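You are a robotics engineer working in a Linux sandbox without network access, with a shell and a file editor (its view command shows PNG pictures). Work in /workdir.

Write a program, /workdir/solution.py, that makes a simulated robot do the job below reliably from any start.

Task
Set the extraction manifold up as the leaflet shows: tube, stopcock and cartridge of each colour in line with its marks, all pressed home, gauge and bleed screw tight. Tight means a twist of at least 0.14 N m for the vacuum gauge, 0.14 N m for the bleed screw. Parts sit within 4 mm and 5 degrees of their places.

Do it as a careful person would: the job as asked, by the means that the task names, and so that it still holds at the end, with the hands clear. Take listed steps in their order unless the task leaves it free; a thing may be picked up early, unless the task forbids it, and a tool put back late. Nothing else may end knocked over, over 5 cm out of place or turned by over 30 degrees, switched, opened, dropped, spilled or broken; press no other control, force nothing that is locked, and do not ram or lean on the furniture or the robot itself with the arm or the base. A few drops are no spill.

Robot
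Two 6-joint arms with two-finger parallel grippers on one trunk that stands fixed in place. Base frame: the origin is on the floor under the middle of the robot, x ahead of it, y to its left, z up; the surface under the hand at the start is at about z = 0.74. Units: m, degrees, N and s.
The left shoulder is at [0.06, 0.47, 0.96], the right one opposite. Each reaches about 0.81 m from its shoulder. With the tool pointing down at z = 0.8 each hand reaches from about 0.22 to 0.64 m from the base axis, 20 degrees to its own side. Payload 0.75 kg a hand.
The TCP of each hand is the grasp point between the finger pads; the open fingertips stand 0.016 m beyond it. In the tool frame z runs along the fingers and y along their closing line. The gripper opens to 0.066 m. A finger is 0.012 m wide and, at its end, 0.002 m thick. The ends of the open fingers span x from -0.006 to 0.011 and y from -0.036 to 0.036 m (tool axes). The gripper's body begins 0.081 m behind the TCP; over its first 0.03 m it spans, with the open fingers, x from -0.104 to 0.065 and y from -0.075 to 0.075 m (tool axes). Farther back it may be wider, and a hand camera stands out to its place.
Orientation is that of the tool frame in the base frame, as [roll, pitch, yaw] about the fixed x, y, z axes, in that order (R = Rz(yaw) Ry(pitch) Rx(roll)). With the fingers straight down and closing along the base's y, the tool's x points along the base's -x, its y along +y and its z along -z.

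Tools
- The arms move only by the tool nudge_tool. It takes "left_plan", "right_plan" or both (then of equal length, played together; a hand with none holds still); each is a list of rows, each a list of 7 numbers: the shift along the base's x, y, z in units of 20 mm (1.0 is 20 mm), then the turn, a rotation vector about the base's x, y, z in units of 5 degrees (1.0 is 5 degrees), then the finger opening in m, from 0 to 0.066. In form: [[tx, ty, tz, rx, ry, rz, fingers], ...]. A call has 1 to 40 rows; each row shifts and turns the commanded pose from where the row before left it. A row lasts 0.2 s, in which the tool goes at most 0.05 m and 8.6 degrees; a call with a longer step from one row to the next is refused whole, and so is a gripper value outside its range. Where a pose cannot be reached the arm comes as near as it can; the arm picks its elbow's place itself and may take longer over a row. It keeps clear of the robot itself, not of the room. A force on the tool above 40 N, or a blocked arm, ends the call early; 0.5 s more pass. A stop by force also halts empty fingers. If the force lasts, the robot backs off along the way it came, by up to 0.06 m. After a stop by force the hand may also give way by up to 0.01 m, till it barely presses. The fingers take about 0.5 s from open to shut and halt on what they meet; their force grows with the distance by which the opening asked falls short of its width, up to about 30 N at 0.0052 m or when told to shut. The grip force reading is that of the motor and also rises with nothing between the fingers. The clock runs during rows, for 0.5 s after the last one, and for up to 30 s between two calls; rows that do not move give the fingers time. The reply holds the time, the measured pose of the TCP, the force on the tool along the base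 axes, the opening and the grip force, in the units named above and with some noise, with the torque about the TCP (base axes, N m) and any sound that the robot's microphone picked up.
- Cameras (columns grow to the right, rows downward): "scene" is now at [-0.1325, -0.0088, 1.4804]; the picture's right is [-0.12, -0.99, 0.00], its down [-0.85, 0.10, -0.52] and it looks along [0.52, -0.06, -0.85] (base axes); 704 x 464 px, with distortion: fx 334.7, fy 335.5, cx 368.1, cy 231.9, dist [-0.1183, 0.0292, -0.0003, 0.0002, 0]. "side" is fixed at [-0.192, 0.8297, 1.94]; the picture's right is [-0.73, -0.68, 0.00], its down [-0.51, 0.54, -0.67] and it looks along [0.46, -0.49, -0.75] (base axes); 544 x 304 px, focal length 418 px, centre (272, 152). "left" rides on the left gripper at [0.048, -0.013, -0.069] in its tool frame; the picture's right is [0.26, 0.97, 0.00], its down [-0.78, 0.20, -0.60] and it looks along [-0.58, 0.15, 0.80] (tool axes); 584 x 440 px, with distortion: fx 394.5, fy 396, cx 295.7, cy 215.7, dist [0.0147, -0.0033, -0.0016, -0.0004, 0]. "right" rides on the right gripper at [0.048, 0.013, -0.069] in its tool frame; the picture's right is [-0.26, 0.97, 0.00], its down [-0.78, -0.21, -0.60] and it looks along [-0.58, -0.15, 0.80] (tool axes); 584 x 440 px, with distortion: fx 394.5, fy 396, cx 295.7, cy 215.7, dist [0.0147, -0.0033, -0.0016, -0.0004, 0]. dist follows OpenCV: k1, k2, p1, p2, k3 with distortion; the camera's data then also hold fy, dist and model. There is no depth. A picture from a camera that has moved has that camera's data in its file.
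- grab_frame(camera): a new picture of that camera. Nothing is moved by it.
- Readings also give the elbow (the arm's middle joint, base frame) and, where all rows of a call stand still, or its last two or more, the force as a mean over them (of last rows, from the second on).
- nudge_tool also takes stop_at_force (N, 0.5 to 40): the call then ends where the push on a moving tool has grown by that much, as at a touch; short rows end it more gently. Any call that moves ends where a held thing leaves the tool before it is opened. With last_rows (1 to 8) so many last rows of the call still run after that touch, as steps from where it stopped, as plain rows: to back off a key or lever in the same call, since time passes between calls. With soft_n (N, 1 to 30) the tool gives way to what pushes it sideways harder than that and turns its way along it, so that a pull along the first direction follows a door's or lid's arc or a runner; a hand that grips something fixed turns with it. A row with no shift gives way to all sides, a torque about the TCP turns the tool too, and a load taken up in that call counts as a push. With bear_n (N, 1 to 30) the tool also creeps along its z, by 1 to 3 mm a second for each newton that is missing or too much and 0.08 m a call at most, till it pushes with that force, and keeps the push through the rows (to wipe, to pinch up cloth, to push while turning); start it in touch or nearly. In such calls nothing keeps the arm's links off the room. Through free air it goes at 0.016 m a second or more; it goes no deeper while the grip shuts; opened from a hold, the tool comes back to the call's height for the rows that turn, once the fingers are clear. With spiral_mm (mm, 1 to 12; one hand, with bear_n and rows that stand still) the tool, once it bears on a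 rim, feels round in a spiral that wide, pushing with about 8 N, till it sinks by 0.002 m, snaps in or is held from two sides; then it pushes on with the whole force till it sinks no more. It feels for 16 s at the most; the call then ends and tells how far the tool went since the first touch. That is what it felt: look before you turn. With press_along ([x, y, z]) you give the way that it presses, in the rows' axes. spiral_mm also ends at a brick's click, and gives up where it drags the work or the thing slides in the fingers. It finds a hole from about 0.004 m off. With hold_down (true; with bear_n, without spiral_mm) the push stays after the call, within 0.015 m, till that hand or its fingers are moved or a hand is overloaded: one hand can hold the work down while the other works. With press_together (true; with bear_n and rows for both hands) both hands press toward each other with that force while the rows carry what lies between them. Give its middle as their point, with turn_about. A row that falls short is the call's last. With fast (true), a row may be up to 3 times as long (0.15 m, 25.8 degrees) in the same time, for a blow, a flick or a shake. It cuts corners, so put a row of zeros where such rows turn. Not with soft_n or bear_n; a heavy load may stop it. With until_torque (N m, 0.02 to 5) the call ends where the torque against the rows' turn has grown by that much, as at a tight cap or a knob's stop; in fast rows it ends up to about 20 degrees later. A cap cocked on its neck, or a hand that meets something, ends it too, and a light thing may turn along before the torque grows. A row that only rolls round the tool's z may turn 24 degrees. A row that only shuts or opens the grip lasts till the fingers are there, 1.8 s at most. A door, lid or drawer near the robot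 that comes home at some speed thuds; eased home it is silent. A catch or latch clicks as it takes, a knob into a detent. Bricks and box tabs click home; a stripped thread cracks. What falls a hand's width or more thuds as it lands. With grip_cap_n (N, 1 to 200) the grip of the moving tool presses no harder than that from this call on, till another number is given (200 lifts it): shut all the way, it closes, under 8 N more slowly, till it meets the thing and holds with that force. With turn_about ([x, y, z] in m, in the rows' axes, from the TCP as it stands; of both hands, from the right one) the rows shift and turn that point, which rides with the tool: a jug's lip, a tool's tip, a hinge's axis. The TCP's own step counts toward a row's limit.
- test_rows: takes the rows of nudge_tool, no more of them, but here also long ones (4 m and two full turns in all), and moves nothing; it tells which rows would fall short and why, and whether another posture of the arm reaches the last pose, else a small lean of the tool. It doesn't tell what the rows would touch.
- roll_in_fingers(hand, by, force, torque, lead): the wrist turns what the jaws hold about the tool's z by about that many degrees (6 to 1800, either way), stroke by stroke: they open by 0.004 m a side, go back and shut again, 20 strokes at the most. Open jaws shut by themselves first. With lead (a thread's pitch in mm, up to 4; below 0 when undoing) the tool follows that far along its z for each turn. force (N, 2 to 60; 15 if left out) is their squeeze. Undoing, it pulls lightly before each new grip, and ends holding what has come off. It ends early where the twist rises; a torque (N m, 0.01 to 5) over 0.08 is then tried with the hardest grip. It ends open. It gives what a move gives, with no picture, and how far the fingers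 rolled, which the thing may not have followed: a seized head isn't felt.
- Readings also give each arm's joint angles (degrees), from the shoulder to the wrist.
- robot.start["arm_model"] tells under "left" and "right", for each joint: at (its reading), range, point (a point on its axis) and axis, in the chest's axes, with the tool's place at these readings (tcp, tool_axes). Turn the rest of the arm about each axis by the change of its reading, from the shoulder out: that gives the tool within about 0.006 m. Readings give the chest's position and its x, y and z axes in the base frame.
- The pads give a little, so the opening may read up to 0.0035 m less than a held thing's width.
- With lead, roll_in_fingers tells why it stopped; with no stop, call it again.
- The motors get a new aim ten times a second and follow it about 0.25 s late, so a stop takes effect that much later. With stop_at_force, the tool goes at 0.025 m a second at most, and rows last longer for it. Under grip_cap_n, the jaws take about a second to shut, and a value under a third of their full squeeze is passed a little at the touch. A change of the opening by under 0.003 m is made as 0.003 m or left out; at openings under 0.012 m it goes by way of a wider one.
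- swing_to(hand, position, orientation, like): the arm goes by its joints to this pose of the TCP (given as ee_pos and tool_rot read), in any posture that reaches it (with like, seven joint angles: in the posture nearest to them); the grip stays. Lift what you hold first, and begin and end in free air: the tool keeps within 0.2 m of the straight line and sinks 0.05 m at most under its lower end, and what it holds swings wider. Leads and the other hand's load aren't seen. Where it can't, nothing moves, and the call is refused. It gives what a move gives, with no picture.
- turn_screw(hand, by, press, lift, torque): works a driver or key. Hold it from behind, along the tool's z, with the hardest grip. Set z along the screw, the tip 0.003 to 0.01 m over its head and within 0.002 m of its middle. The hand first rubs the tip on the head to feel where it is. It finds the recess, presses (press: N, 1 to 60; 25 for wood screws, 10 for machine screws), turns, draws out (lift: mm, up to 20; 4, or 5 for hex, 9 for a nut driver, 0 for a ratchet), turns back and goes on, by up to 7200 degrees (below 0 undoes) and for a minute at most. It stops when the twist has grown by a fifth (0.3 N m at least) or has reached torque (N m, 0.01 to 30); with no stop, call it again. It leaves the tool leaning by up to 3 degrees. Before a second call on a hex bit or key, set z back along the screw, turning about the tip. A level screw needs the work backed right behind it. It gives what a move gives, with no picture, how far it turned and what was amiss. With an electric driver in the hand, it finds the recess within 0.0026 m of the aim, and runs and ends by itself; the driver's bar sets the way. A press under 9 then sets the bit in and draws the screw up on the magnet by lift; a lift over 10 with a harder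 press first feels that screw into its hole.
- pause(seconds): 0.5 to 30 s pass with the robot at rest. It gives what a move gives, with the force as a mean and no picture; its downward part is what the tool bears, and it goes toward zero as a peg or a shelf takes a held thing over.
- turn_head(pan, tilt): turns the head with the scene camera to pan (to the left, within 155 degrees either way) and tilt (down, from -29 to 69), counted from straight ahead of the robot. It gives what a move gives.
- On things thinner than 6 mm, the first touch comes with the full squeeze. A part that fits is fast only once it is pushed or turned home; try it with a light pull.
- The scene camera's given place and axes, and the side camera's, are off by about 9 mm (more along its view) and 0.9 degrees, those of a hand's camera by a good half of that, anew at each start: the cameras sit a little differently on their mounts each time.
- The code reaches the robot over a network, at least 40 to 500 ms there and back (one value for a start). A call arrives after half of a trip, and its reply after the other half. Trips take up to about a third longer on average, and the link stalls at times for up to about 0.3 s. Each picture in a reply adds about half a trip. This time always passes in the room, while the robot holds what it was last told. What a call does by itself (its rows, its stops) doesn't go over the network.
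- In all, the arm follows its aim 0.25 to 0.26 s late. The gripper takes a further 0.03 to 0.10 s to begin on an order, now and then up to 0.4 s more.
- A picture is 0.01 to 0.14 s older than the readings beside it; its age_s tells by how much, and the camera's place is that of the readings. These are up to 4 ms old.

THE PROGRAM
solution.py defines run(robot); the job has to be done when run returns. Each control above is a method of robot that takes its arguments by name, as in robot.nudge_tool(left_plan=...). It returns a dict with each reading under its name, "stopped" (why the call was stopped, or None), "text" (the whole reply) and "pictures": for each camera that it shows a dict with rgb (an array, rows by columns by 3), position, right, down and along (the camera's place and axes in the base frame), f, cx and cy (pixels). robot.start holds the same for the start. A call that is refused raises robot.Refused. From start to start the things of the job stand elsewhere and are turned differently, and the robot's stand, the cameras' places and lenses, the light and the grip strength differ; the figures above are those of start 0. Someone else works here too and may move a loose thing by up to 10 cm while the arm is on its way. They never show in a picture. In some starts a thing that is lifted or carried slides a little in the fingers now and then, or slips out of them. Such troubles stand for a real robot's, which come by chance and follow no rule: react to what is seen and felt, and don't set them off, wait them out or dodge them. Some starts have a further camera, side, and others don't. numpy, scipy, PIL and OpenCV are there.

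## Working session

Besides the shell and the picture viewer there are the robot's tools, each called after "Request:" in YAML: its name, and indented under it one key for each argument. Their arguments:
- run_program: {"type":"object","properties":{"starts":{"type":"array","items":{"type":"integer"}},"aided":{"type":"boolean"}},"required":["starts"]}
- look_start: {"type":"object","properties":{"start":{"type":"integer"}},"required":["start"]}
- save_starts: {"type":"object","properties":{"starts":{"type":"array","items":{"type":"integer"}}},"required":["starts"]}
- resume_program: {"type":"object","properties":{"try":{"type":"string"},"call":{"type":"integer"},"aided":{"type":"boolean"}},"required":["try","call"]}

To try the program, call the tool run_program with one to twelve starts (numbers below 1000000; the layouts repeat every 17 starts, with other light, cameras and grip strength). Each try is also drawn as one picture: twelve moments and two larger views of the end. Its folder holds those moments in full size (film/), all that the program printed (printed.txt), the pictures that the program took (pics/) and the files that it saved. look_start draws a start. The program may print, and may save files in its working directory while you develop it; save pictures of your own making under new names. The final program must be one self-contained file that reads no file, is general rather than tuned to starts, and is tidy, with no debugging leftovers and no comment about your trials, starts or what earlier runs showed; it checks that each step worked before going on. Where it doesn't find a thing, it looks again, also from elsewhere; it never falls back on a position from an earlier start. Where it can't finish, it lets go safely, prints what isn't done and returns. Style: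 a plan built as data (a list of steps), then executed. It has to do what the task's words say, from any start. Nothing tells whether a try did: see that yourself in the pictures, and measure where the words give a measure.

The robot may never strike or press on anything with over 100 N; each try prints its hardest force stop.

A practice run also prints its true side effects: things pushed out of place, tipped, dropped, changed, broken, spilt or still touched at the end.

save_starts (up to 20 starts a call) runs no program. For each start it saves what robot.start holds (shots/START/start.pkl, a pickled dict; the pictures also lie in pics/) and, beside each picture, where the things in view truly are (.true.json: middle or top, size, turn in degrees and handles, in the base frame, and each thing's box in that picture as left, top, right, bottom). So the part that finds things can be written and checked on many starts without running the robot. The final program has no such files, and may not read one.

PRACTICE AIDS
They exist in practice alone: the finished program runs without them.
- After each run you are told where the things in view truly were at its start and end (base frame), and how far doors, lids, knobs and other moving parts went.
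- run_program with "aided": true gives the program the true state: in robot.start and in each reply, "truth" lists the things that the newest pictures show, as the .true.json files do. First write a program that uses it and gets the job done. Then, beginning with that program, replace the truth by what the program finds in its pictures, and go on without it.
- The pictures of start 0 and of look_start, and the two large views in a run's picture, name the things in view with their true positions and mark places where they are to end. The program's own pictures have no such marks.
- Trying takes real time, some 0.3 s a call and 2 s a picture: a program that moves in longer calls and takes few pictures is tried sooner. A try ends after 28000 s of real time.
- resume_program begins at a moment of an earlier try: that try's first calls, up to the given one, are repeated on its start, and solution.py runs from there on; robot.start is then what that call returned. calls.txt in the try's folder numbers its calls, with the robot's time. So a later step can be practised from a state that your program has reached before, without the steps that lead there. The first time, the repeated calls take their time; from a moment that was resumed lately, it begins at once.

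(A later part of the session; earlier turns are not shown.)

```bash
cd /workdir/dev && cat p8_racks.py p9_plan.py
```

```text
# ----------------------------------------------------------------------------------------------
# The survey: what the racks hold, and how far the arms are off their readings
# ----------------------------------------------------------------------------------------------

ARM_DOUBT = np.r_[np.radians([0.8, 0.3, 0.3, 3.0, 2.0, 2.5]), np.array([4, 4, 3]) * MM]
# How far the scene camera's map may be off as a whole, and each thing on it (x, y, yaw).
MAP_DOUBT, PLACE_DOUBT = np.array([14 * MM, 12 * MM, 0.7]), np.array([7 * MM, 7 * MM, 2.5])
# From where a rack is looked at, one try after the other: swing, tilt, distance, and how far it is searched for.
RACK_VIEWS = ((0, 25, 0.25, 0.03), (0, 20, 0.27, 0.04), (20, 15, 0.27, 0.04), (-20, 30, 0.25, 0.06))
Sighting = namedtuple("Sighting", "hand readings thing in_tool")


def shown(picture, kinds, frame, points, kind):
    """For each row of points of a thing (mm), how much of it looks like a kind of surface."""
    pixels = picture.project(apply(frame, np.array(points) * MM))
    return (picture.sample(pixels, kinds[kind]) * picture.shows(pixels)).mean(1)


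def read_rack(picture, kinds, others, kind, rough, reach):
    """Takes the rack for one of this kind; returns how well that holds, the rack and its fit."""
    rack = make_rack(kind)
    frame = search_bench(picture, kinds, rack.probes, rough[:2, 3], (reach, reach),
                         yaw_of(rough) + np.arange(-10, 11, 2), 2 * MM, 1)[0][1]
    slots, certainty = (np.arange(5) - 2) * RACK_PITCH, 1.0
    for _ in range(2):
        if kind != "screw":
            band = [[(x + dx, 0, RACKS[kind][3] + BANDS[kind] + dz) for dx in (-3, 0, 3) for dz in (-5, -2, 2, 5)]
                    for x in slots]
            evidence = np.array([shown(picture, kinds, frame, band, colour) for colour in COLOURS]).T
            order = linear_sum_assignment(-evidence)[1]
            rack, certainty = make_rack(kind, [COLOURS[k] for k in order]), evidence[range(5), order].min()
        fit = Fit(picture, rack.model, others, frame, **ROUGH_LOOK)
        frame = fit.frame
    if kind == "stopcock":
        handles = [[(x, -13, z) for z in (20, 23, 26)] for x in slots]
        certainty = min(certainty, shown(picture, kinds, frame, handles, "vivid").mean())
    return sound(fit) * (certainty > 0.3) * fit.support, rack, fit


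class Survey:
    """Finds the errors of both arms and the places of things that best fit all sightings of those things."""

    def __init__(self, bench, hands):
        self.bench, self.hands, self.sightings, self.kinds = bench, hands, [], set(RACKS)
        self.rough = {thing: thing.frame for thing in bench.things}

    def read(self, hand, rack):
        """Learns from close by what a rack holds."""
        place, middle = rack.frame[:3, 3], UP * 0.6 * rack.model.corners[:, 2].max()
        facing = hand.bearing(place) + wrap(2 * (yaw_of(rack.frame) + 90 - hand.bearing(place))) / 2
        guesses = [(kind, angle) for kind in self.kinds for angle in (0, 180)[:1 + (kind in ("stopcock", "screw"))]]
        for swing, tilt, distance, reach in RACK_VIEWS:
            hand.travel(hand.view(place + middle, facing + swing, tilt, distance), within=10 * MM)
            picture = hand.picture()
            kinds, others = kinds_in(picture), hand.scene(rack.model)
            (score, read, fit), kind, angle = max(
                ((read_rack(picture, kinds, others, kind, rack.frame @ planar(0, 0, angle), reach), kind, angle)
                 for kind, angle in guesses), key=lambda found: (found[0][0], found[0][2].support))
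            log('READ', rack.name, kind, '%.2f' % score, fmt(inverse(rack.frame @ planar(0, 0, angle)) @ fit.frame))  #D
            if score > 0.72:
                self.kinds.remove(kind)
                read.frame, self.rough[read] = rack.frame @ planar(0, 0, angle), self.rough.pop(rack) @ planar(0, 0, angle)
                self.bench.racks[self.bench.racks.index(rack)] = read
                return self.record(hand, read, fit.frame)
            place = fit.frame[:3, 3] if fit.support > 0.6 else rack.frame[:3, 3]
        raise Trouble(f"the {rack.name} cannot be made out")

    def record(self, hand, thing, seen):
        if np.linalg.norm((seen - thing.frame)[:2, 3]) > (35 if self.sightings else 60) * MM:
            self.sightings = [sighting for sighting in self.sightings if sighting.thing is not thing]
            self.rough[thing] = planar(*seen[:2, 3], yaw_of(seen), BENCH) @ inverse(thing.frame) @ self.rough[thing]
        self.sightings.append(Sighting(hand, hand.joints - hand.offsets, thing, inverse(hand.tool) @ seen))
        best = least_squares(self._misfit, np.zeros(21 + 3 * len(self.rough)), loss="soft_l1", f_scale=3)
        errors, frames = self._unpack(best.x)
        for other, error in errors.items():
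            other.correct(error[:6], error[6:])
        for other, frame in frames.items():
            other.frame = frame
        log('CAL', hand.side, thing.name, np.degrees(hand.offsets).round(2), (hand.shift * 1e3).round(1), 'map', best.x[18:21].round(1), 'own', best.x[21:].reshape(-1, 3)[list(frames).index(thing)].round(1), 'res', best.fun[-6:].round(1), 'rms %.2f' % best.fun[len(best.x):].std())  #D

    def _unpack(self, unknowns):
        whole, changes = planar(*unknowns[18:21] * MAP_DOUBT), unknowns[21:].reshape(-1, 3) * PLACE_DOUBT
        return (dict(zip(self.hands, unknowns[:18].reshape(2, 9) * ARM_DOUBT)),
                {thing: whole @ frame @ planar(*change) for (thing, frame), change in zip(self.rough.items(), changes)})

    def _misfit(self, unknowns):
        errors, frames = self._unpack(unknowns)
        misfits = [unknowns]
        for hand, readings, thing, in_tool in self.sightings:
            tool = pose(errors[hand][6:] - hand.shift) @ hand.linkage.tool(readings + errors[hand][:6])
            off = inverse(frames[thing]) @ tool @ in_tool
            misfits += [off[:3, 3] / MM, 3 * np.degrees(turn_vector(off[:3, :3]))]
        return np.concatenate(misfits)

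    def circle(self, hand, thing):
        """Sights one thing from several sides."""
        for swing, tilt in ((-80, 20), (-35, 0), (35, 35), (80, 15)):
            place = thing.frame[:3, 3] + UP * 0.04
            view = hand.view(place, hand.bearing(place) + swing, tilt, 0.24)
            if np.isfinite(hand.strain(view)) and hand.clearance([view], hand_points(WIDEST)) > 0.04:
                hand.travel(view, within=15 * MM)
                fit = hand.find(hand.picture(), thing, manner=ROUGH_LOOK)
                if fit and fit.support > 0.6:
                    self.record(hand, thing, fit.frame)
# ----------------------------------------------------------------------------------------------
# Choosing grasps, and where the tank should stand
# ----------------------------------------------------------------------------------------------

# How high a thing is taken, how wide it is there and how far the fingers open for it (mm); from which
# sides (None if it is round) and with what tilts; how high over its seat it meets the mouth (mm).
Handling = namedtuple("Handling", "height width opening headings tilts entry")
HANDLING = {
    "carrier": Handling(54, 38, 56, (0, 180), (0, 8, 16, 24, -8, -16, -24), 89),
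    "tube": Handling(67, 16, 25, None, (0, 8, 16, 24), 48),
    "lid": Handling(51, 26, 44, (0, 180), (0, 10, 20, 30, -10, -20, -30), 27),
    "gauge": Handling(30, 40, 54, None, (0, 10, 20, 30, 40, 48), 1.5),
    "bleed screw": Handling(26, 25.4, 40, None, (0, 10, 20, 30, 40, 48), 1.5),
    "stopcock": Handling(29, 12, 23, (90, 78, 102, 65, 115, -90, -65, -115), (0, 10, 20, 28, 35, 42), 8),
    "cartridge": Handling(58, 15.6, 26, None, (0, 10, 20, 28, 35, 42, 49, 56), 8),
}
HOVER = 30 * MM
# How much further than usual the pads go past a stopcock's axis, to keep off its handle.
OFF_HANDLE = 2.5 * MM
# Where the open tank may be taken by a wall: x, y, heading, the most tilt, and what a metre of way costs there.
Wall = namedtuple("Wall", "x y heading tilt price")
LONG_WALLS = [Wall(x * way, y, 90 - 90 * way, 40 if x == -100 else 28, 1 + abs(x) / 25)
              for x in (-100, -55, 0, 55, 100) for y in (-36, 36) for way in (1, -1)]
END_WALLS = [Wall(x, 0, heading, 40, 7) for x in (-137, 137) for heading in (90, -90)]
# The tank as it is when each kind of part is fetched: boxes of some length, width and height (mm).
CLOSED_TANK = (300, 78, 112), (272, 36, 146)
TANK_BULK = {"tube": [(280, 78, TANK_RIM)], "gauge": CLOSED_TANK[:1], "bleed screw": CLOSED_TANK, "stopcock": CLOSED_TANK,
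             "cartridge": (*CLOSED_TANK, (156, 20, 211))}
WALL_HEIGHT, REGRASP = 88, 0.3
# What a plan costs, whether it takes the tank the other way round, and its first move, if it has one.
Move = namedtuple("Move", "cost turned hand wall frames")


def held_at(point, heading, tilt):
    """The tool's pose when its pads hold the point (mm)."""
    return tool_pose(np.array(point) * MM, heading, tilt) @ pose(-PAD)


def opening_for(kind, start=np.eye(4)):
    """How far the fingers open for a thing; wider if they are to swivel it into a start pose as they shut."""
    return min(round(HANDLING[kind].opening + 0.011 * lean_of(start) ** 2) * MM, WIDEST)


def grips_for(kind):
    """The tool's poses in a thing's axes, each with a cost for being awkward."""
    handling = HANDLING[kind]
    for heading in handling.headings or (0,):
        for tilt in handling.tilts:
            grip, awkward = held_at((0, 0, handling.height), heading, tilt), 0.15 * (tilt / 40) ** 2 + 0.05 * (tilt < 0)
            awkward += ramp(tilt, 35, 60) ** 2
            if kind == "stopcock":
                awkward += abs(wrap(heading - 90)) / 1000
                if heading > 0:
                    grip = pose(apply(planar(0, 0, heading), (OFF_HANDLE, 0, 0))) @ grip
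            yield grip, awkward


class Stands:
    """Places and directions that a thing may have on the bench, as arrays that broadcast."""

    def __init__(self, x, y, yaw, limit=STRETCH):
        self.x, self.y, self.yaw, self.limit = x, y, yaw, limit

    @classmethod
    def at(cls, frame):
        return cls(*frame[:2, 3], yaw_of(frame))

    def place(self, point):
        cos, sin = np.cos(np.radians(self.yaw)), np.sin(np.radians(self.yaw))
        return self.x + cos * point[0] - sin * point[1], self.y + sin * point[0] + cos * point[1]

    def strain(self, hand, seat, grip, is_round=False, most_roll=150):
        """What it costs the hand to hold a thing at that seat of each stand; infinite if it cannot."""
        wrist = grip @ pose(-UP * hand.linkage.hand)
        x, y, z = hand.linkage.shoulder
        xs, ys = self.place((seat if is_round else seat @ wrist)[:3, 3])
        away = np.hypot(xs - x, ys - y) + is_round * wrist[0, 3]
        stretch = np.hypot(away, BENCH + (seat @ wrist)[2, 3] - z) / (hand.linkage.upper + hand.linkage.fore)
        roll = 0 if is_round else wrap(np.degrees(np.arctan2(ys - y, xs - x)) - self.yaw - heading_of(seat @ grip))
        return np.where((stretch < self.limit) & (np.abs(roll) < most_roll), stretch_cost(stretch), np.inf)

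    def apart(self, tool, points, size):
        """How far a hand's points are from a box (mm) at each stand, at least."""
        points, half, gap = apply(tool, points), np.array(size) * MM / 2, -np.inf
        points = points[points[:, 2] < BENCH + 2 * half[2] + 8 * MM]
        for angle in (self.yaw, self.yaw + 90, heading_of(tool), heading_of(tool) + 90):
            cos, sin, skew = np.cos(np.radians(angle)), np.sin(np.radians(angle)), np.radians(angle - self.yaw)
            along = np.multiply.outer(cos, points[:, 0]) + np.multiply.outer(sin, points[:, 1])
            middle, spread = cos * self.x + sin * self.y, half[0] * np.abs(np.cos(skew)) + half[1] * np.abs(np.sin(skew))
            gap = np.maximum(gap, np.maximum(along.min(-1) - middle, middle - along.max(-1)) - spread)
        return gap

    def room(self, free):
        """How far the tank at each stand is from the nearest place on the map that is not free."""
        distances = cv2.distanceTransform(np.pad(free, 1), cv2.DIST_L2, 5)[1:-1, 1:-1]
        distances = (distances - cv2.distanceTransform(1 - free, cv2.DIST_L2, 5)) * MAP_CELL
        least = np.inf
        for point in product(np.linspace(-0.14, 0.14, 13), (-0.039, 0, 0.039)):
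            cells = [np.rint((v - corner) / MAP_CELL).astype(int).clip(0, count - 1)
                     for v, corner, count in zip(self.place(point), MAP_CENTRE - MAP_REACH, free.shape)]
            least = np.minimum(least, distances[cells[0], cells[1]])
        return least


def footprints(things, margin=0.0):
    """The cells of the map that the things stand on."""
    covered = np.zeros(np.rint(2 * MAP_REACH / MAP_CELL).astype(int), np.uint8)
    for thing in things:
        cells = (apply(thing.frame, thing.outline(margin))[:, :2] - MAP_CENTRE + MAP_REACH) / MAP_CELL
        cv2.fillConvexPoly(covered, np.rint(cells[:, ::-1] * 16).astype(np.int32), 1, shift=4)
    return covered


def free_spot(bench, hand, grip):
    """A place at the side of the bench where a hand can set the carrier or the lid down."""
    xs, ys = np.arange(0.2, 0.62, 0.02), np.sign(hand.linkage.shoulder[1]) * np.arange(0.1, 0.66, 0.02)
    yaws = np.arange(0, 360, 15)
    stands = Stands(xs[:, None], ys, yaws[:, None, None], STRETCH - 0.04)
    room = stands.room(bench.ground & ~footprints(bench.things))
    inner = np.minimum(*[np.abs(stands.place((x, 0))[1]) for x in (-0.15, 0.15)])
    costs = stands.strain(hand, lift(0.04), grip, most_roll=100) + np.where(room > 0.025, 0.1 * np.abs(ys), np.inf)
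    costs = costs + 0.3 * ramp(room, 0.07, 0.025) ** 2 + ramp(inner, 0.24, 0)
    if not np.isfinite(costs.min()):
        raise Trouble("there is no free place on the bench")
    k, i, j = np.unravel_index(costs.argmin(), costs.shape)
    return planar(xs[i], ys[j], yaws[k], BENCH)


class Errand(namedtuple("Errand", "kind source part target seat")):
    """A thing or a part of one (then source is its rack) that goes to a seat, given in the target's axes."""

    @property
    def name(self):
        return f"{self.part.colour} {self.kind}" if self.kind in BANDS else self.kind

    @property
    def start(self):
        """Where it is, in its source's axes."""
        return self.source.seat(self.part) if self.part else np.eye(4)

    @property
    def entry(self):
        """How high over its seat it meets the mouth."""
        return self.target.size[2] * MM - self.seat[2, 3] if self.target.is_rack else HANDLING[self.kind].entry * MM

    def effort(self, hands, stands):
        """What the errand costs, at best, with the tank at each stand."""
        handling, best = HANDLING[self.kind], np.inf
        is_round, over = handling.headings is None, lift(self.entry + HOVER + STACKING[self.target.name]) @ self.seat
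        start, points = self.source.frame @ self.start, hand_points(handling.opening * MM)
        for hand, (grip, awkward) in product(hands, grips_for(self.kind)):
            fetch = np.inf
            for swing in (-90, -45, 0, 45, 90) if is_round else (0,):
                tool = (planar(*start[:2, 3], hand.bearing(start[:3, 3]) + swing, start[2, 3]) if is_round else start) @ grip
                cost = max(hand.strain(tool), hand.strain(lift(0.04) @ tool))
                if np.isfinite(cost):
                    for size in TANK_BULK.get(self.kind, ()):
                        cost = cost + 2 * ramp(stands.apart(tool, points, size), 0.02, -0.03) ** 2
                    fetch = np.minimum(fetch, cost)
            if np.isfinite(fetch).any():
                best = np.minimum(best, fetch + awkward + stands.strain(hand, over, grip, is_round))
        if self.part in (GAUGE, BLEED):
            upright = held_at((0, 0, handling.height), 0, 0)
            best = best + np.minimum(*[2 * stands.strain(hand, over, upright, True) for hand in hands])
        return best


class Stations:
    """Plans the moves of the open tank, on a grid of stands that has its present one in it."""

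    def __init__(self, bench, hands):
        self.bench, self.hands, self.efforts = bench, hands, {}
        (x, y), yaw = bench.tank.frame[:2, 3], yaw_of(bench.tank.frame)
        xs, ys = [v + 0.02 * np.arange(min(round((low - v) / 0.02), 0), max(round((high - v) / 0.02), 0) + 1)
                  for v, low, high in ((x, 0.26, 0.62), (y, -0.24, 0.24))]
        self.shape = (36, len(xs), len(ys))
        self.here = [np.ravel_multi_index((k, np.abs(xs - x).argmin(), np.abs(ys - y).argmin()), self.shape)
                     for k in (0, 18)]
        limit = np.full(self.shape, STRETCH - 0.02)
        limit.flat[self.here] = STRETCH
        self.stands = Stands(xs[:, None], ys, yaw + 10.0 * np.arange(36)[:, None, None], limit)

    def frame(self, index):
        k, i, j = np.unravel_index(index, self.shape)
        return planar(self.stands.x[i, 0], self.stands.y[j], self.stands.yaw[k, 0, 0], BENCH)

    def next_move(self, phases, aside=None):
        """The first move of the best plan for phases, which are lists of errands, with one thing out of the way."""
        bench, costs = self.bench, 0.0
        for index in reversed(range(len(phases))):
            gone = [aside] + [errand.source for phase in phases[:index] for errand in phase if not errand.part]
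            obstacles = [t for t in bench.things if t not in bench.tank.stack + gone]
            room = self.stands.room(bench.ground & ~footprints(obstacles) | footprints([bench.tank]))
            empty = bench.carrier not in bench.tank.stack + gone[1:]
            costs = costs + 0.3 * ramp(room, 0.02, -0.01) ** 2 + self._cost(phases[index])
            costs, leads, holds = self._spread(costs, room, LONG_WALLS + END_WALLS * empty)
        here = min(self.here[:1 + empty], key=lambda node: costs.flat[node])
        log('COST %.2f' % costs.flat[here])  #D
        node, count, frames = leads[here], costs.size, []
        hand, wall = holds[node // count - 1] if node >= count else (None, None)
        while node >= count:
            frames.append(self.frame(node % count))
            node = leads[node]
        return Move(costs.flat[here], here != self.here[0], hand, wall, frames)

    def _cost(self, errands):
        """The cost of a phase at each stand, by the hardest errand of each kind."""
        for errand in errands:
            if errand.name not in self.efforts:
                self.efforts[errand.name] = np.broadcast_to(errand.effort(self.hands, self.stands), self.shape)
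        return sum(np.max([self.efforts[errand.name] for errand in errands if errand.kind == kind], 0)
                   for kind in {errand.kind for errand in errands})

    def _spread(self, goal_costs, room, walls):
        """The least cost from each stand on, by way of holds on the tank's walls and the moves they allow.
        Nodes are the stands, first with no hold and then with each; leads gives the next node on the way."""
        count, cells = goal_costs.size, np.arange(goal_costs.size).reshape(self.shape)
        toll = np.where(room > -0.015, 1 + 60 * ramp(room, 0.025, -0.015) ** 3, np.inf)
        holds, edges = [], []
        for hand, wall in product(self.hands, walls):
            grip = held_at((wall.x, wall.y, WALL_HEIGHT + 15), wall.heading, wall.tilt)
            strain = self.stands.strain(hand, np.eye(4), grip, most_roll=115)
            rate = (toll * (wall.price + 3 * strain)).ravel()
            holds.append((hand, wall))
            first, able = len(holds) * count, np.flatnonzero(np.isfinite(rate))
            edges += [(able + first, able, REGRASP + strain.flat[able]), (able, able + first, np.full(len(able), 1e-6))]
            for step in ((1, 0, 0), (0, 1, 0), (0, 0, 1), (0, 1, 1), (0, 1, -1)):
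                others = np.roll(np.pad(cells, ((0, 0), (1, 1), (1, 1)), constant_values=-1), step, (0, 1, 2))
                others = others[:, 1:-1, 1:-1].ravel()[able]
                joined = (others >= 0) & np.isfinite(rate[others])
                ends = able[joined], others[joined]
                weights = 0.01 * np.linalg.norm(step) * (rate[ends[0]] + rate[ends[1]])
                edges += [(ends[0] + first, ends[1] + first, weights), (ends[1] + first, ends[0] + first, weights)]
        goal, goals = (len(holds) + 1) * count, np.flatnonzero(np.isfinite(goal_costs))
        edges.append((np.full(len(goals), goal), goals, goal_costs.flat[goals] + 1e-6))
        sources, targets, weights = map(np.concatenate, zip(*edges))
        costs, leads = dijkstra(csr_matrix((weights, (sources, targets)), (goal + 1, goal + 1)), indices=goal,
                                return_predecessors=True)
        return costs[:count].reshape(self.shape), np.where(leads == goal, -1, leads), holds


def errands_for(bench):
    """For each kind of thing, the errands that are still to be done."""
    errands = {kind: [] for kind in HANDLING}
    for thing in (bench.carrier, bench.lid):
        if thing not in bench.tank.stack:
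            errands[thing.name].append(Errand(thing.name, thing, None, bench.tank, lift(STACKING[thing.name])))
    for rack in bench.racks:
        for part in rack.holds:
            target = bench.carrier if part.kind == "tube" else bench.lid
            errands[part.kind].append(Errand(part.kind, rack, part, target, seat_for(part)))
    return errands
```

```bash
cd /workdir/dev && cat p12_strays.py; cat t56.py t75.py
```

```text
# ----------------------------------------------------------------------------------------------
# Finding a stray: a thing that has slipped out of the fingers and lies anyhow
# ----------------------------------------------------------------------------------------------

def unlikeness(seen, colours, lights):
    """How unlike (0 to 1) the seen tones are to the colours in the best of the lights."""
    expected = tones(colours[..., None, :] * np.array(lights)[:, None])
    vivid = np.linalg.norm(expected[..., 1:], axis=-1, keepdims=True)
    grain = 0.02 * np.exp(-expected[..., :1])
    slack = np.array([0.2, 0.02, 0.03]) + np.array([0, 1, 1]) * (0.35 * vivid + grain)
    return 1 - np.exp(-(((seen[..., None, :] - expected) / slack) ** 2).sum(-1).min(-1) / 4)


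class Surplus:
    """What a hand camera's picture shows that is not on the map."""

    def __init__(self, picture, scene, bench, stride=3):
        self.picture, self.scene = picture, scene
        pixels = np.dstack(np.meshgrid(*[np.arange(1, size, stride) for size in picture.size]))
        self.rays = picture.rays(pixels).reshape(*pixels.shape[:2], 3)
        self.cells = np.linalg.norm(np.cross(*np.gradient(self.rays, axis=(0, 1))), axis=2)
        self.behind = np.vstack([trace(scene, picture.eye, rays.reshape(-1, 3)).reshape(rays.shape)
                                 for rays in np.array_split(self.rays, 12)])
        self.seen = tones(picture.sample(pixels, cv2.blur(picture.colours, (stride, stride))))
        self.strange = np.min([unlikeness(self.seen, np.roll(self.behind, shift, (0, 1)), (0.65, 0.85, 1.1))
                               for shift in product((-2, 0, 2), repeat=2)], 0)
        mapped = bench.well_inside(self.point(self.rays, BENCH))
        for thing in bench.things:
            mapped |= silhouette(picture, thing, 0)[1::stride, 1::stride]
        hidden = trace(scene[:1], picture.eye, self.rays.reshape(-1, 3))[:, 0].reshape(mapped.shape) < 1
        hidden |= silhouette(picture, bench.leaflet, 9)[1::stride, 1::stride]
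        self.mapped, self.shown = mapped, cv2.dilate(hidden.astype(np.uint8), np.ones((5, 5))) == 0

    def point(self, rays, height):
        """Where rays come down to a height."""
        return self.picture.eye + rays * (height - self.picture.eye[2]) / np.minimum(rays[..., 2:], -0.1)

    def evidence(self, look):
        """For each ray, by how much a material explains the picture better than the map does. Beyond
        the edge of the bench only vivid materials tell."""
        colours = look[3] * np.array(look[:3]) + (1 - look[3]) * self.behind
        gain = self.strange - unlikeness(self.seen, colours, (0.45, 0.7, 1.0, 1.3))
        return self.shown * np.where(self.mapped, gain, (np.ptp(look[:3]) > 0.4) * (gain - 0.3))

    def blobs(self, colour):
        """The ray to each patch of a colour, and the solid angle that it fills; the largest first."""
        looks = ("black", "white") if colour == "black" else (colour,)
        mask = (np.max([self.evidence(LOOKS[look]) for look in looks], 0) > 0.3).astype(np.uint8)
        count, labels = cv2.connectedComponents(cv2.morphologyEx(mask, cv2.MORPH_CLOSE, np.ones((3, 3))))
        blobs = [(unit(self.rays[labels == k].mean(0)), self.cells[labels == k].sum()) for k in range(1, count)]
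        return sorted([blob for blob in blobs if 4e-4 < blob[1] < 0.06], key=lambda blob: -blob[1])[:6]

    def rater(self, model, place, radius):
        """A function that rates poses of a model which keep within a radius of a place."""
        eye = self.picture.eye
        near = np.linalg.norm(np.cross(self.rays, place - eye), axis=2) < radius
        rays, gains = self.rays[near], np.array([self.evidence(look)[near] for look in model.looks])
        size = np.ptp(model.corners, axis=0)[[0, 2]].prod() / np.sum((place - eye) ** 2) / self.cells[near].mean()

        def rate(frame):
            distances = model.hits(apply(inverse(frame), eye), rays @ frame[:3, :3])[0]
            return (gains[distances.argmin(1), np.arange(len(rays))] * np.isfinite(distances.min(1))).sum() / size

        return rate


def patches(views, colour):
    """The places at which two views both show a patch of a colour, the largest first."""
    found, eyes = [], np.array([view.picture.eye for view in views])[..., None]
    for blobs in product(*[view.blobs(colour) for view in views]):
        across = np.array([np.eye(3) - np.outer(ray, ray) for ray, _ in blobs])
        place = np.linalg.solve(across.sum(0), (across @ eyes).sum(0))
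        width = min(np.sqrt(angle) * np.linalg.norm(place - eye) for (_, angle), eye in zip(blobs, eyes))
        meet = np.linalg.norm(across[0] @ (place - eyes[0])) < 2.5 * MM + 0.2 * width
        if meet and blobs[0][0] @ blobs[1][0] < 0.97 and -0.01 < place[2, 0] - BENCH < 0.24:
            found.append((width, place[:, 0]))
    return [place for _, place in sorted(found, key=lambda entry: -entry[0])]


def part_guesses(bench, views, model, mark, place):
    """Rated poses of a part with its mark near a place: in the holes that it may have fallen into, and else
    those that best explain what the views show, while it rests on something."""
    radius = np.linalg.norm(model.corners - mark, axis=1).max()
    raters, random = [view.rater(model, place, radius + 0.02) for view in views], np.random.default_rng(0)
    skin = np.linspace(model.corners[::2], model.corners[1::2], 4).reshape(-1, 3)

    def shown(frame):
        return np.mean([rate(frame) for rate in raters])

    def rated(frame):
        gaps = bench.gaps(apply(frame, skin), 0.02)
        strain = 20 * max(gaps.min() - 2 * MM, 0) + ramp(gaps, -MM, -5 * MM).mean() + 2 * apply(frame, skin.mean(0))[2]
        return shown(frame) - strain + 2 * place[2], frame

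    def climbed(best, steps):
        for step in steps:
            shift, swing = random.normal(0, step, (2, 3)) * random.integers(0, 2, (2, 3))
            moved = best[1] @ pose(mark + shift, turn(swing * (1, 1, 3) * 2 / radius)) @ pose(-mark)
            best = max(best, rated(moved), key=lambda guess: guess[0])
        return best

    guesses = [rated(pose(place + random.normal(0, (2 * MM, 2 * MM, 6 * MM)), rotation) @ pose(-mark))
               for rotation in Rotation.random(1500, random).as_matrix()]
    for count, steps in ((12, np.geomspace(5 * MM, 2 * MM, 50)), (4, np.geomspace(3 * MM, 0.7 * MM, 120))):
        seeds = []
        for guess in sorted(guesses, key=lambda guess: -guess[0]):
            if len(seeds) < count and all(lean_of(inverse(seed[1]) @ guess[1]) > 25 for seed in seeds):
                seeds.append(guess)
        guesses = [climbed(seed, steps) for seed in seeds]
    for thing, seat in bench.holes():
        if np.linalg.norm((apply(thing.frame @ seat, mark) - place) * (1, 1, 0.4)) < 10 * MM:
            frame = max((thing.frame @ seat @ planar(0, 0, yaw) for yaw in range(0, 360, 15)), key=shown)
            guesses.append((shown(frame) + 0.2, frame))
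    return guesses


def row_guesses(marks):
    """Poses of the carrier or the lid that put its row of marks, each paired with a place, at those places."""
    pairs = [(far[0] - near[0], near, here, there) for (near, here), (far, there) in product(marks, repeat=2)
             if far[0] > near[0] and abs(np.linalg.norm(there - here) - far[0] + near[0]) < 4 * MM]
    if pairs:
        _, mark, here, there = max(pairs, key=lambda pair: pair[0])
        x, y, z = unit(there - here)
        for roll in np.radians(np.arange(-105, 106, 15)):
            yield 0.0, pose(here, spin(2, np.arctan2(y, x)) @ spin(1, -np.arcsin(z)) @ spin(0, roll)) @ pose(-mark)


def make_out(bench, views):
    """The pose of the stray that two views agree on, if there is one."""
    model = bench.stray.model
    marks = [(np.array(probe[:3]) * MM, place) for probe in bench.stray.own_probes if probe[3] not in ("white", "dark")
             for place in patches(views, probe[3])[:2]]
    guesses = (guess for mark in marks for guess in part_guesses(bench, views, model, *mark))
    best, found = 0.8 if bench.stray.holds else 0.55, None
    for rating, frame in guesses if bench.stray.holds else row_guesses(marks):
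        for slack, searches in ((4, (14, 6)), (4, (6, 4)), (2, (4,))):
            fits = [Fit(view.picture, model, view.scene, frame, [slack] * 3 + [1.5 * slack] * 3, model.corners.mean(0), searches)
                    for view in views]
            frame = fits[0].moved(np.linalg.solve(sum(fit.information for fit in fits),
                                                  sum(fit.information @ fit.change for fit in fits)))
        score = np.mean([fit.support for fit in fits]) + rating
        log('GUESS %.2f' % rating, np.round([fit.support for fit in fits], 2), fmt(frame), 'lean %.0f low %.1f' % (lean_of(frame), (lowest(model, frame) - BENCH) * 1e3))  #D
        if score > best and lowest(model, frame) > BENCH - 8 * MM:
            best, found = score, frame
    return found


# How high (mm) a stray part may be taken, and by how much the tool may lean from the upright.
STRAY_HEIGHTS = {"tube": (63, 48, 25), "cartridge": (58, 46, 25), "stopcock": (31,), "gauge": (26,), "bleed screw": (23,)}
STRAY_LEANS = (-45, -38, -28, -15, 0, 15, 28, 38, 46, 52)
# By how much (mm) the pads may stay short of a part that lies flat, and what that costs.
SHORT = ((0, 0.0), (4, 0.1), (7, 0.4))
# A way to take a stray part: the tool's heading, tilt and pose in the part's axes once the shutting fingers
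# have swivelled the part into the start pose.
Pick = namedtuple("Pick", "cost hand heading tilt grip start")


def picks_for(hand, stray, swivels):
    """For each tilt, the best way for a hand to take the stray part."""
    ((kind, _),), down, best = stray.holds, -stray.frame[2, :3], {}
    tried = [choice.grip[2] for choice in hand.tried if choice.errand.source.name == stray.name]
    for heading in np.degrees(np.arctan2(down[1], down[0])) + np.arange(0, 360, 15):
        ahead, aside, below = down @ spin(2, np.radians(heading))
        for lean, height, (short, cost), swivel in product(STRAY_LEANS * int(abs(aside) < 0.52), STRAY_HEIGHTS[kind], SHORT, swivels):
            tilt = wrap(np.degrees(np.arctan2(ahead, -below)) + lean)
            grip = held_at((0, 0, height), heading, tilt) @ lift(-short * MM)
            cost += 0.1 * (lean / 40) ** 2 + 3 * aside ** 2 + (STRAY_HEIGHTS[kind][0] - height) / 60 + abs(swivel) / 50
            cost += 0.3 * sum(np.abs(grip[2] - other).sum() < 0.15 for other in tried)
            if cost < getattr(best.get(round(tilt / 5)), "cost", np.inf):
                start = pose(UP * height * MM, turn(down * np.radians(swivel))) @ lift(-height * MM)
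                cost += hand.cost_at(stray.frame @ start @ grip, opening_for(kind, start), least=0)
                if cost < getattr(best.get(round(tilt / 5)), "cost", np.inf):
                    best[round(tilt / 5)] = Pick(cost, hand, heading, tilt, grip, start)
    return list(best.values())


def stowing(bench, pick):
    """The best way to stand the stray part in its rack with a pick."""
    (part,), choices = bench.stray.holds, []
    for rack, slot in bench.slots():
        errand = Errand(part.kind, bench.stray, part, rack, slot)
        cost, seat = pick.hand.best_seat(errand, pick.grip) if -46 < pick.tilt < 58 else (np.inf, slot)
        cost += pick.cost + 0.3 * ramp(pick.tilt, 0, -45) + 0.2 * ramp(pick.tilt, 30, 58)
        choices.append(Choice(cost, pick.hand, errand, pick.start, seat, pick.grip))
    return min(choices, key=lambda choice: choice.cost)


def rests_for(bench, hands):
    """Rated poses in which the stray part could lie on the open bench, so that a hand gets it into its rack."""
    (part,), model, rests = bench.stray.holds, bench.stray.model, []
    height = STRAY_HEIGHTS[part.kind][0]
    picks = [Pick(0, hand, heading, tilt, held_at((0, 0, height), heading, tilt) @ lift(-4 * MM), np.eye(4))
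             for hand in hands for heading, tilt in ((0, 46), (180, -42))]
    onward = [choice for choice in (stowing(bench, pick) for pick in picks) if np.isfinite(choice.cost)]
    for place in product(np.arange(0.26, 0.6, 0.05), np.arange(-0.6, 0.61, 0.06), [BENCH + 0.01]):
        ring = apply(pose(place), list(product((-0.05, 0, 0.05), (-0.05, 0, 0.05), [0.015])))
        if bench.well_inside(ring).all() and bench.gaps(ring, 0.02).min() > 0.015:
            for yaw in range(0, 360, 30):
                rest = planar(*place[:2], yaw, BENCH + 0.02) @ pose(rotation=spin(1, np.pi / 2)) @ lift(-height * MM / 2)
                rests.append((min([choice.cost + choice.hand.cost_at(rest @ choice.grip, opening_for(part.kind), least=0)
                                   for choice in onward], default=np.inf), rest))
    return sorted((rest for rest in rests if np.isfinite(rest[0])), key=lambda rest: rest[0])


def rescue(bench, hands):
    """The best next move of the stray part: into its rack, or else to where it lies better."""
    stray, (part,), choices, rests = bench.stray, bench.stray.holds, [], None
    for swivels, good in (((0,), 2.4), ((-20, 20, -40, 40, -58, 58), np.inf)):
        picks = [pick for hand in hands for pick in picks_for(hand, stray, swivels)]
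        choices += [stowing(bench, pick) for pick in picks]
        for pick in picks * int(min([choice.cost for choice in choices], default=0) > 1.6):
            rests = rests_for(bench, hands) if rests is None else rests
            roll = planar(0, 0, 180 * (pick.tilt < 0) - pick.heading)
            laid = ((cost, lift(BENCH - lowest(stray.model, rest @ roll)) @ rest @ roll) for cost, rest in rests)
            for cost, rest in islice((rest for rest in laid if np.isfinite(pick.hand.strain(rest[1] @ pick.grip))), 12):
                cost += 0.7 + pick.cost + pick.hand.cost_at(rest @ pick.grip, opening_for(part.kind), least=-3 * MM)
                choices.append(Choice(cost, pick.hand, Errand(part.kind, stray, part, None, rest), pick.start, rest, pick.grip))
        if any(choice.cost < good for choice in choices):
            return min(choices, key=lambda choice: choice.cost)
    raise Trouble(f"no hand gets at the {stray.name}")
import re,sys,glob,numpy as np
for d in sorted(sum([glob.glob('/workdir/runs/%s*/log.txt'%a) for a in sys.argv[1:]],[])):
    print(d.split('/')[-2]); row=None
    for l in open(d):
        m=re.search(r'===== (\w+ (?:stopcock|cartridge)) (\w)\w+ cost (\S+) tilt (\d+)',l)
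        if '=====' in l or 'DONE' in l:
            if row: print(' ',row[0],' '.join(row[1]),'| end',row[2])
            row=['%-16s %s t%s'%(m[1],m[2],m[4]),[],''] if m else None; continue
        if not row: continue
        m=re.search(r'\] load \((\S+) (\S+) (\S+)\|(\S+) (\S+) ',l)
        if m: z=float(m[3]); row[1].append('(%s,%s)%s'%(m[1],m[2],m[3])); fresh=True
        m=re.search(r'TRUE .* in lid \[\s*(\S+)\s+(\S+)\s+(\S+)\s*\] yaw (\S+) tilts (\S+) (\S+)',l)
        if m:
            if row[1] and row[1][-1][0]=='(' and '/' not in row[1][-1]: row[1][-1]+='/%d'%(float(m[3])-(127 if 'stopcock' in row[0] else 174))
            row[2]='tilt %s'%m[6]+(' yaw %s'%m[4] if 'stopcock' in row[0] else '')
        m=re.search(r'PUSH (\d+) (\w)',l)
        if m: row[1].append('P'+m[1]+('!' if m[2]=='T' else ''))
        if 'TUG risen' in l: row[1].append('TUG')
        if 'TOP ' in l: row[1].append('TOP')
    if row: print(' ',row[0],' '.join(row[1]),'| end',row[2])
from fl import *
for run in sys.argv[1:]:
    R=Run(run); print(run)
    for r in R.fits:
        if r['n']>0 and re.match('glance|tug|find',r['who']) and any(isinstance(s,Cylinder) and s.look=='white' and s.shape[3]>0.06 for s in r['model'].solids) and sum(isinstance(s,Cylinder) and s.look=='white' and s.shape[3]>0.06 for s in r['model'].solids)>=5:
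            p=R.picture(r); out=[]
            import copy
            for w in (0,0.15,0.4):
                S=[]
                for s in r['model'].solids:
                    s=copy.copy(s)
                    if isinstance(s,Cylinder) and not s.trust and s.shape[3]>0.055 and not (s.look=='brass' and s.shape[2]<0.01): s.trust=w*(0.5 if s.look=='clear' else 1)
                    S.append(s)
                f=Fit(p,Model(S),r['others'],r['guess'],*r['a'],**r['kw']); out.append('n%3d s%.2f w%.2f d%.1f %s'%(f.matches.count,f.support,f.weakest,f.doubt*1e3,(f.change[:3]*1e3).round(1)))
            if int(out[0][1:4])<130: print(r['n'],r['who'][:14],' | '.join(out))
```

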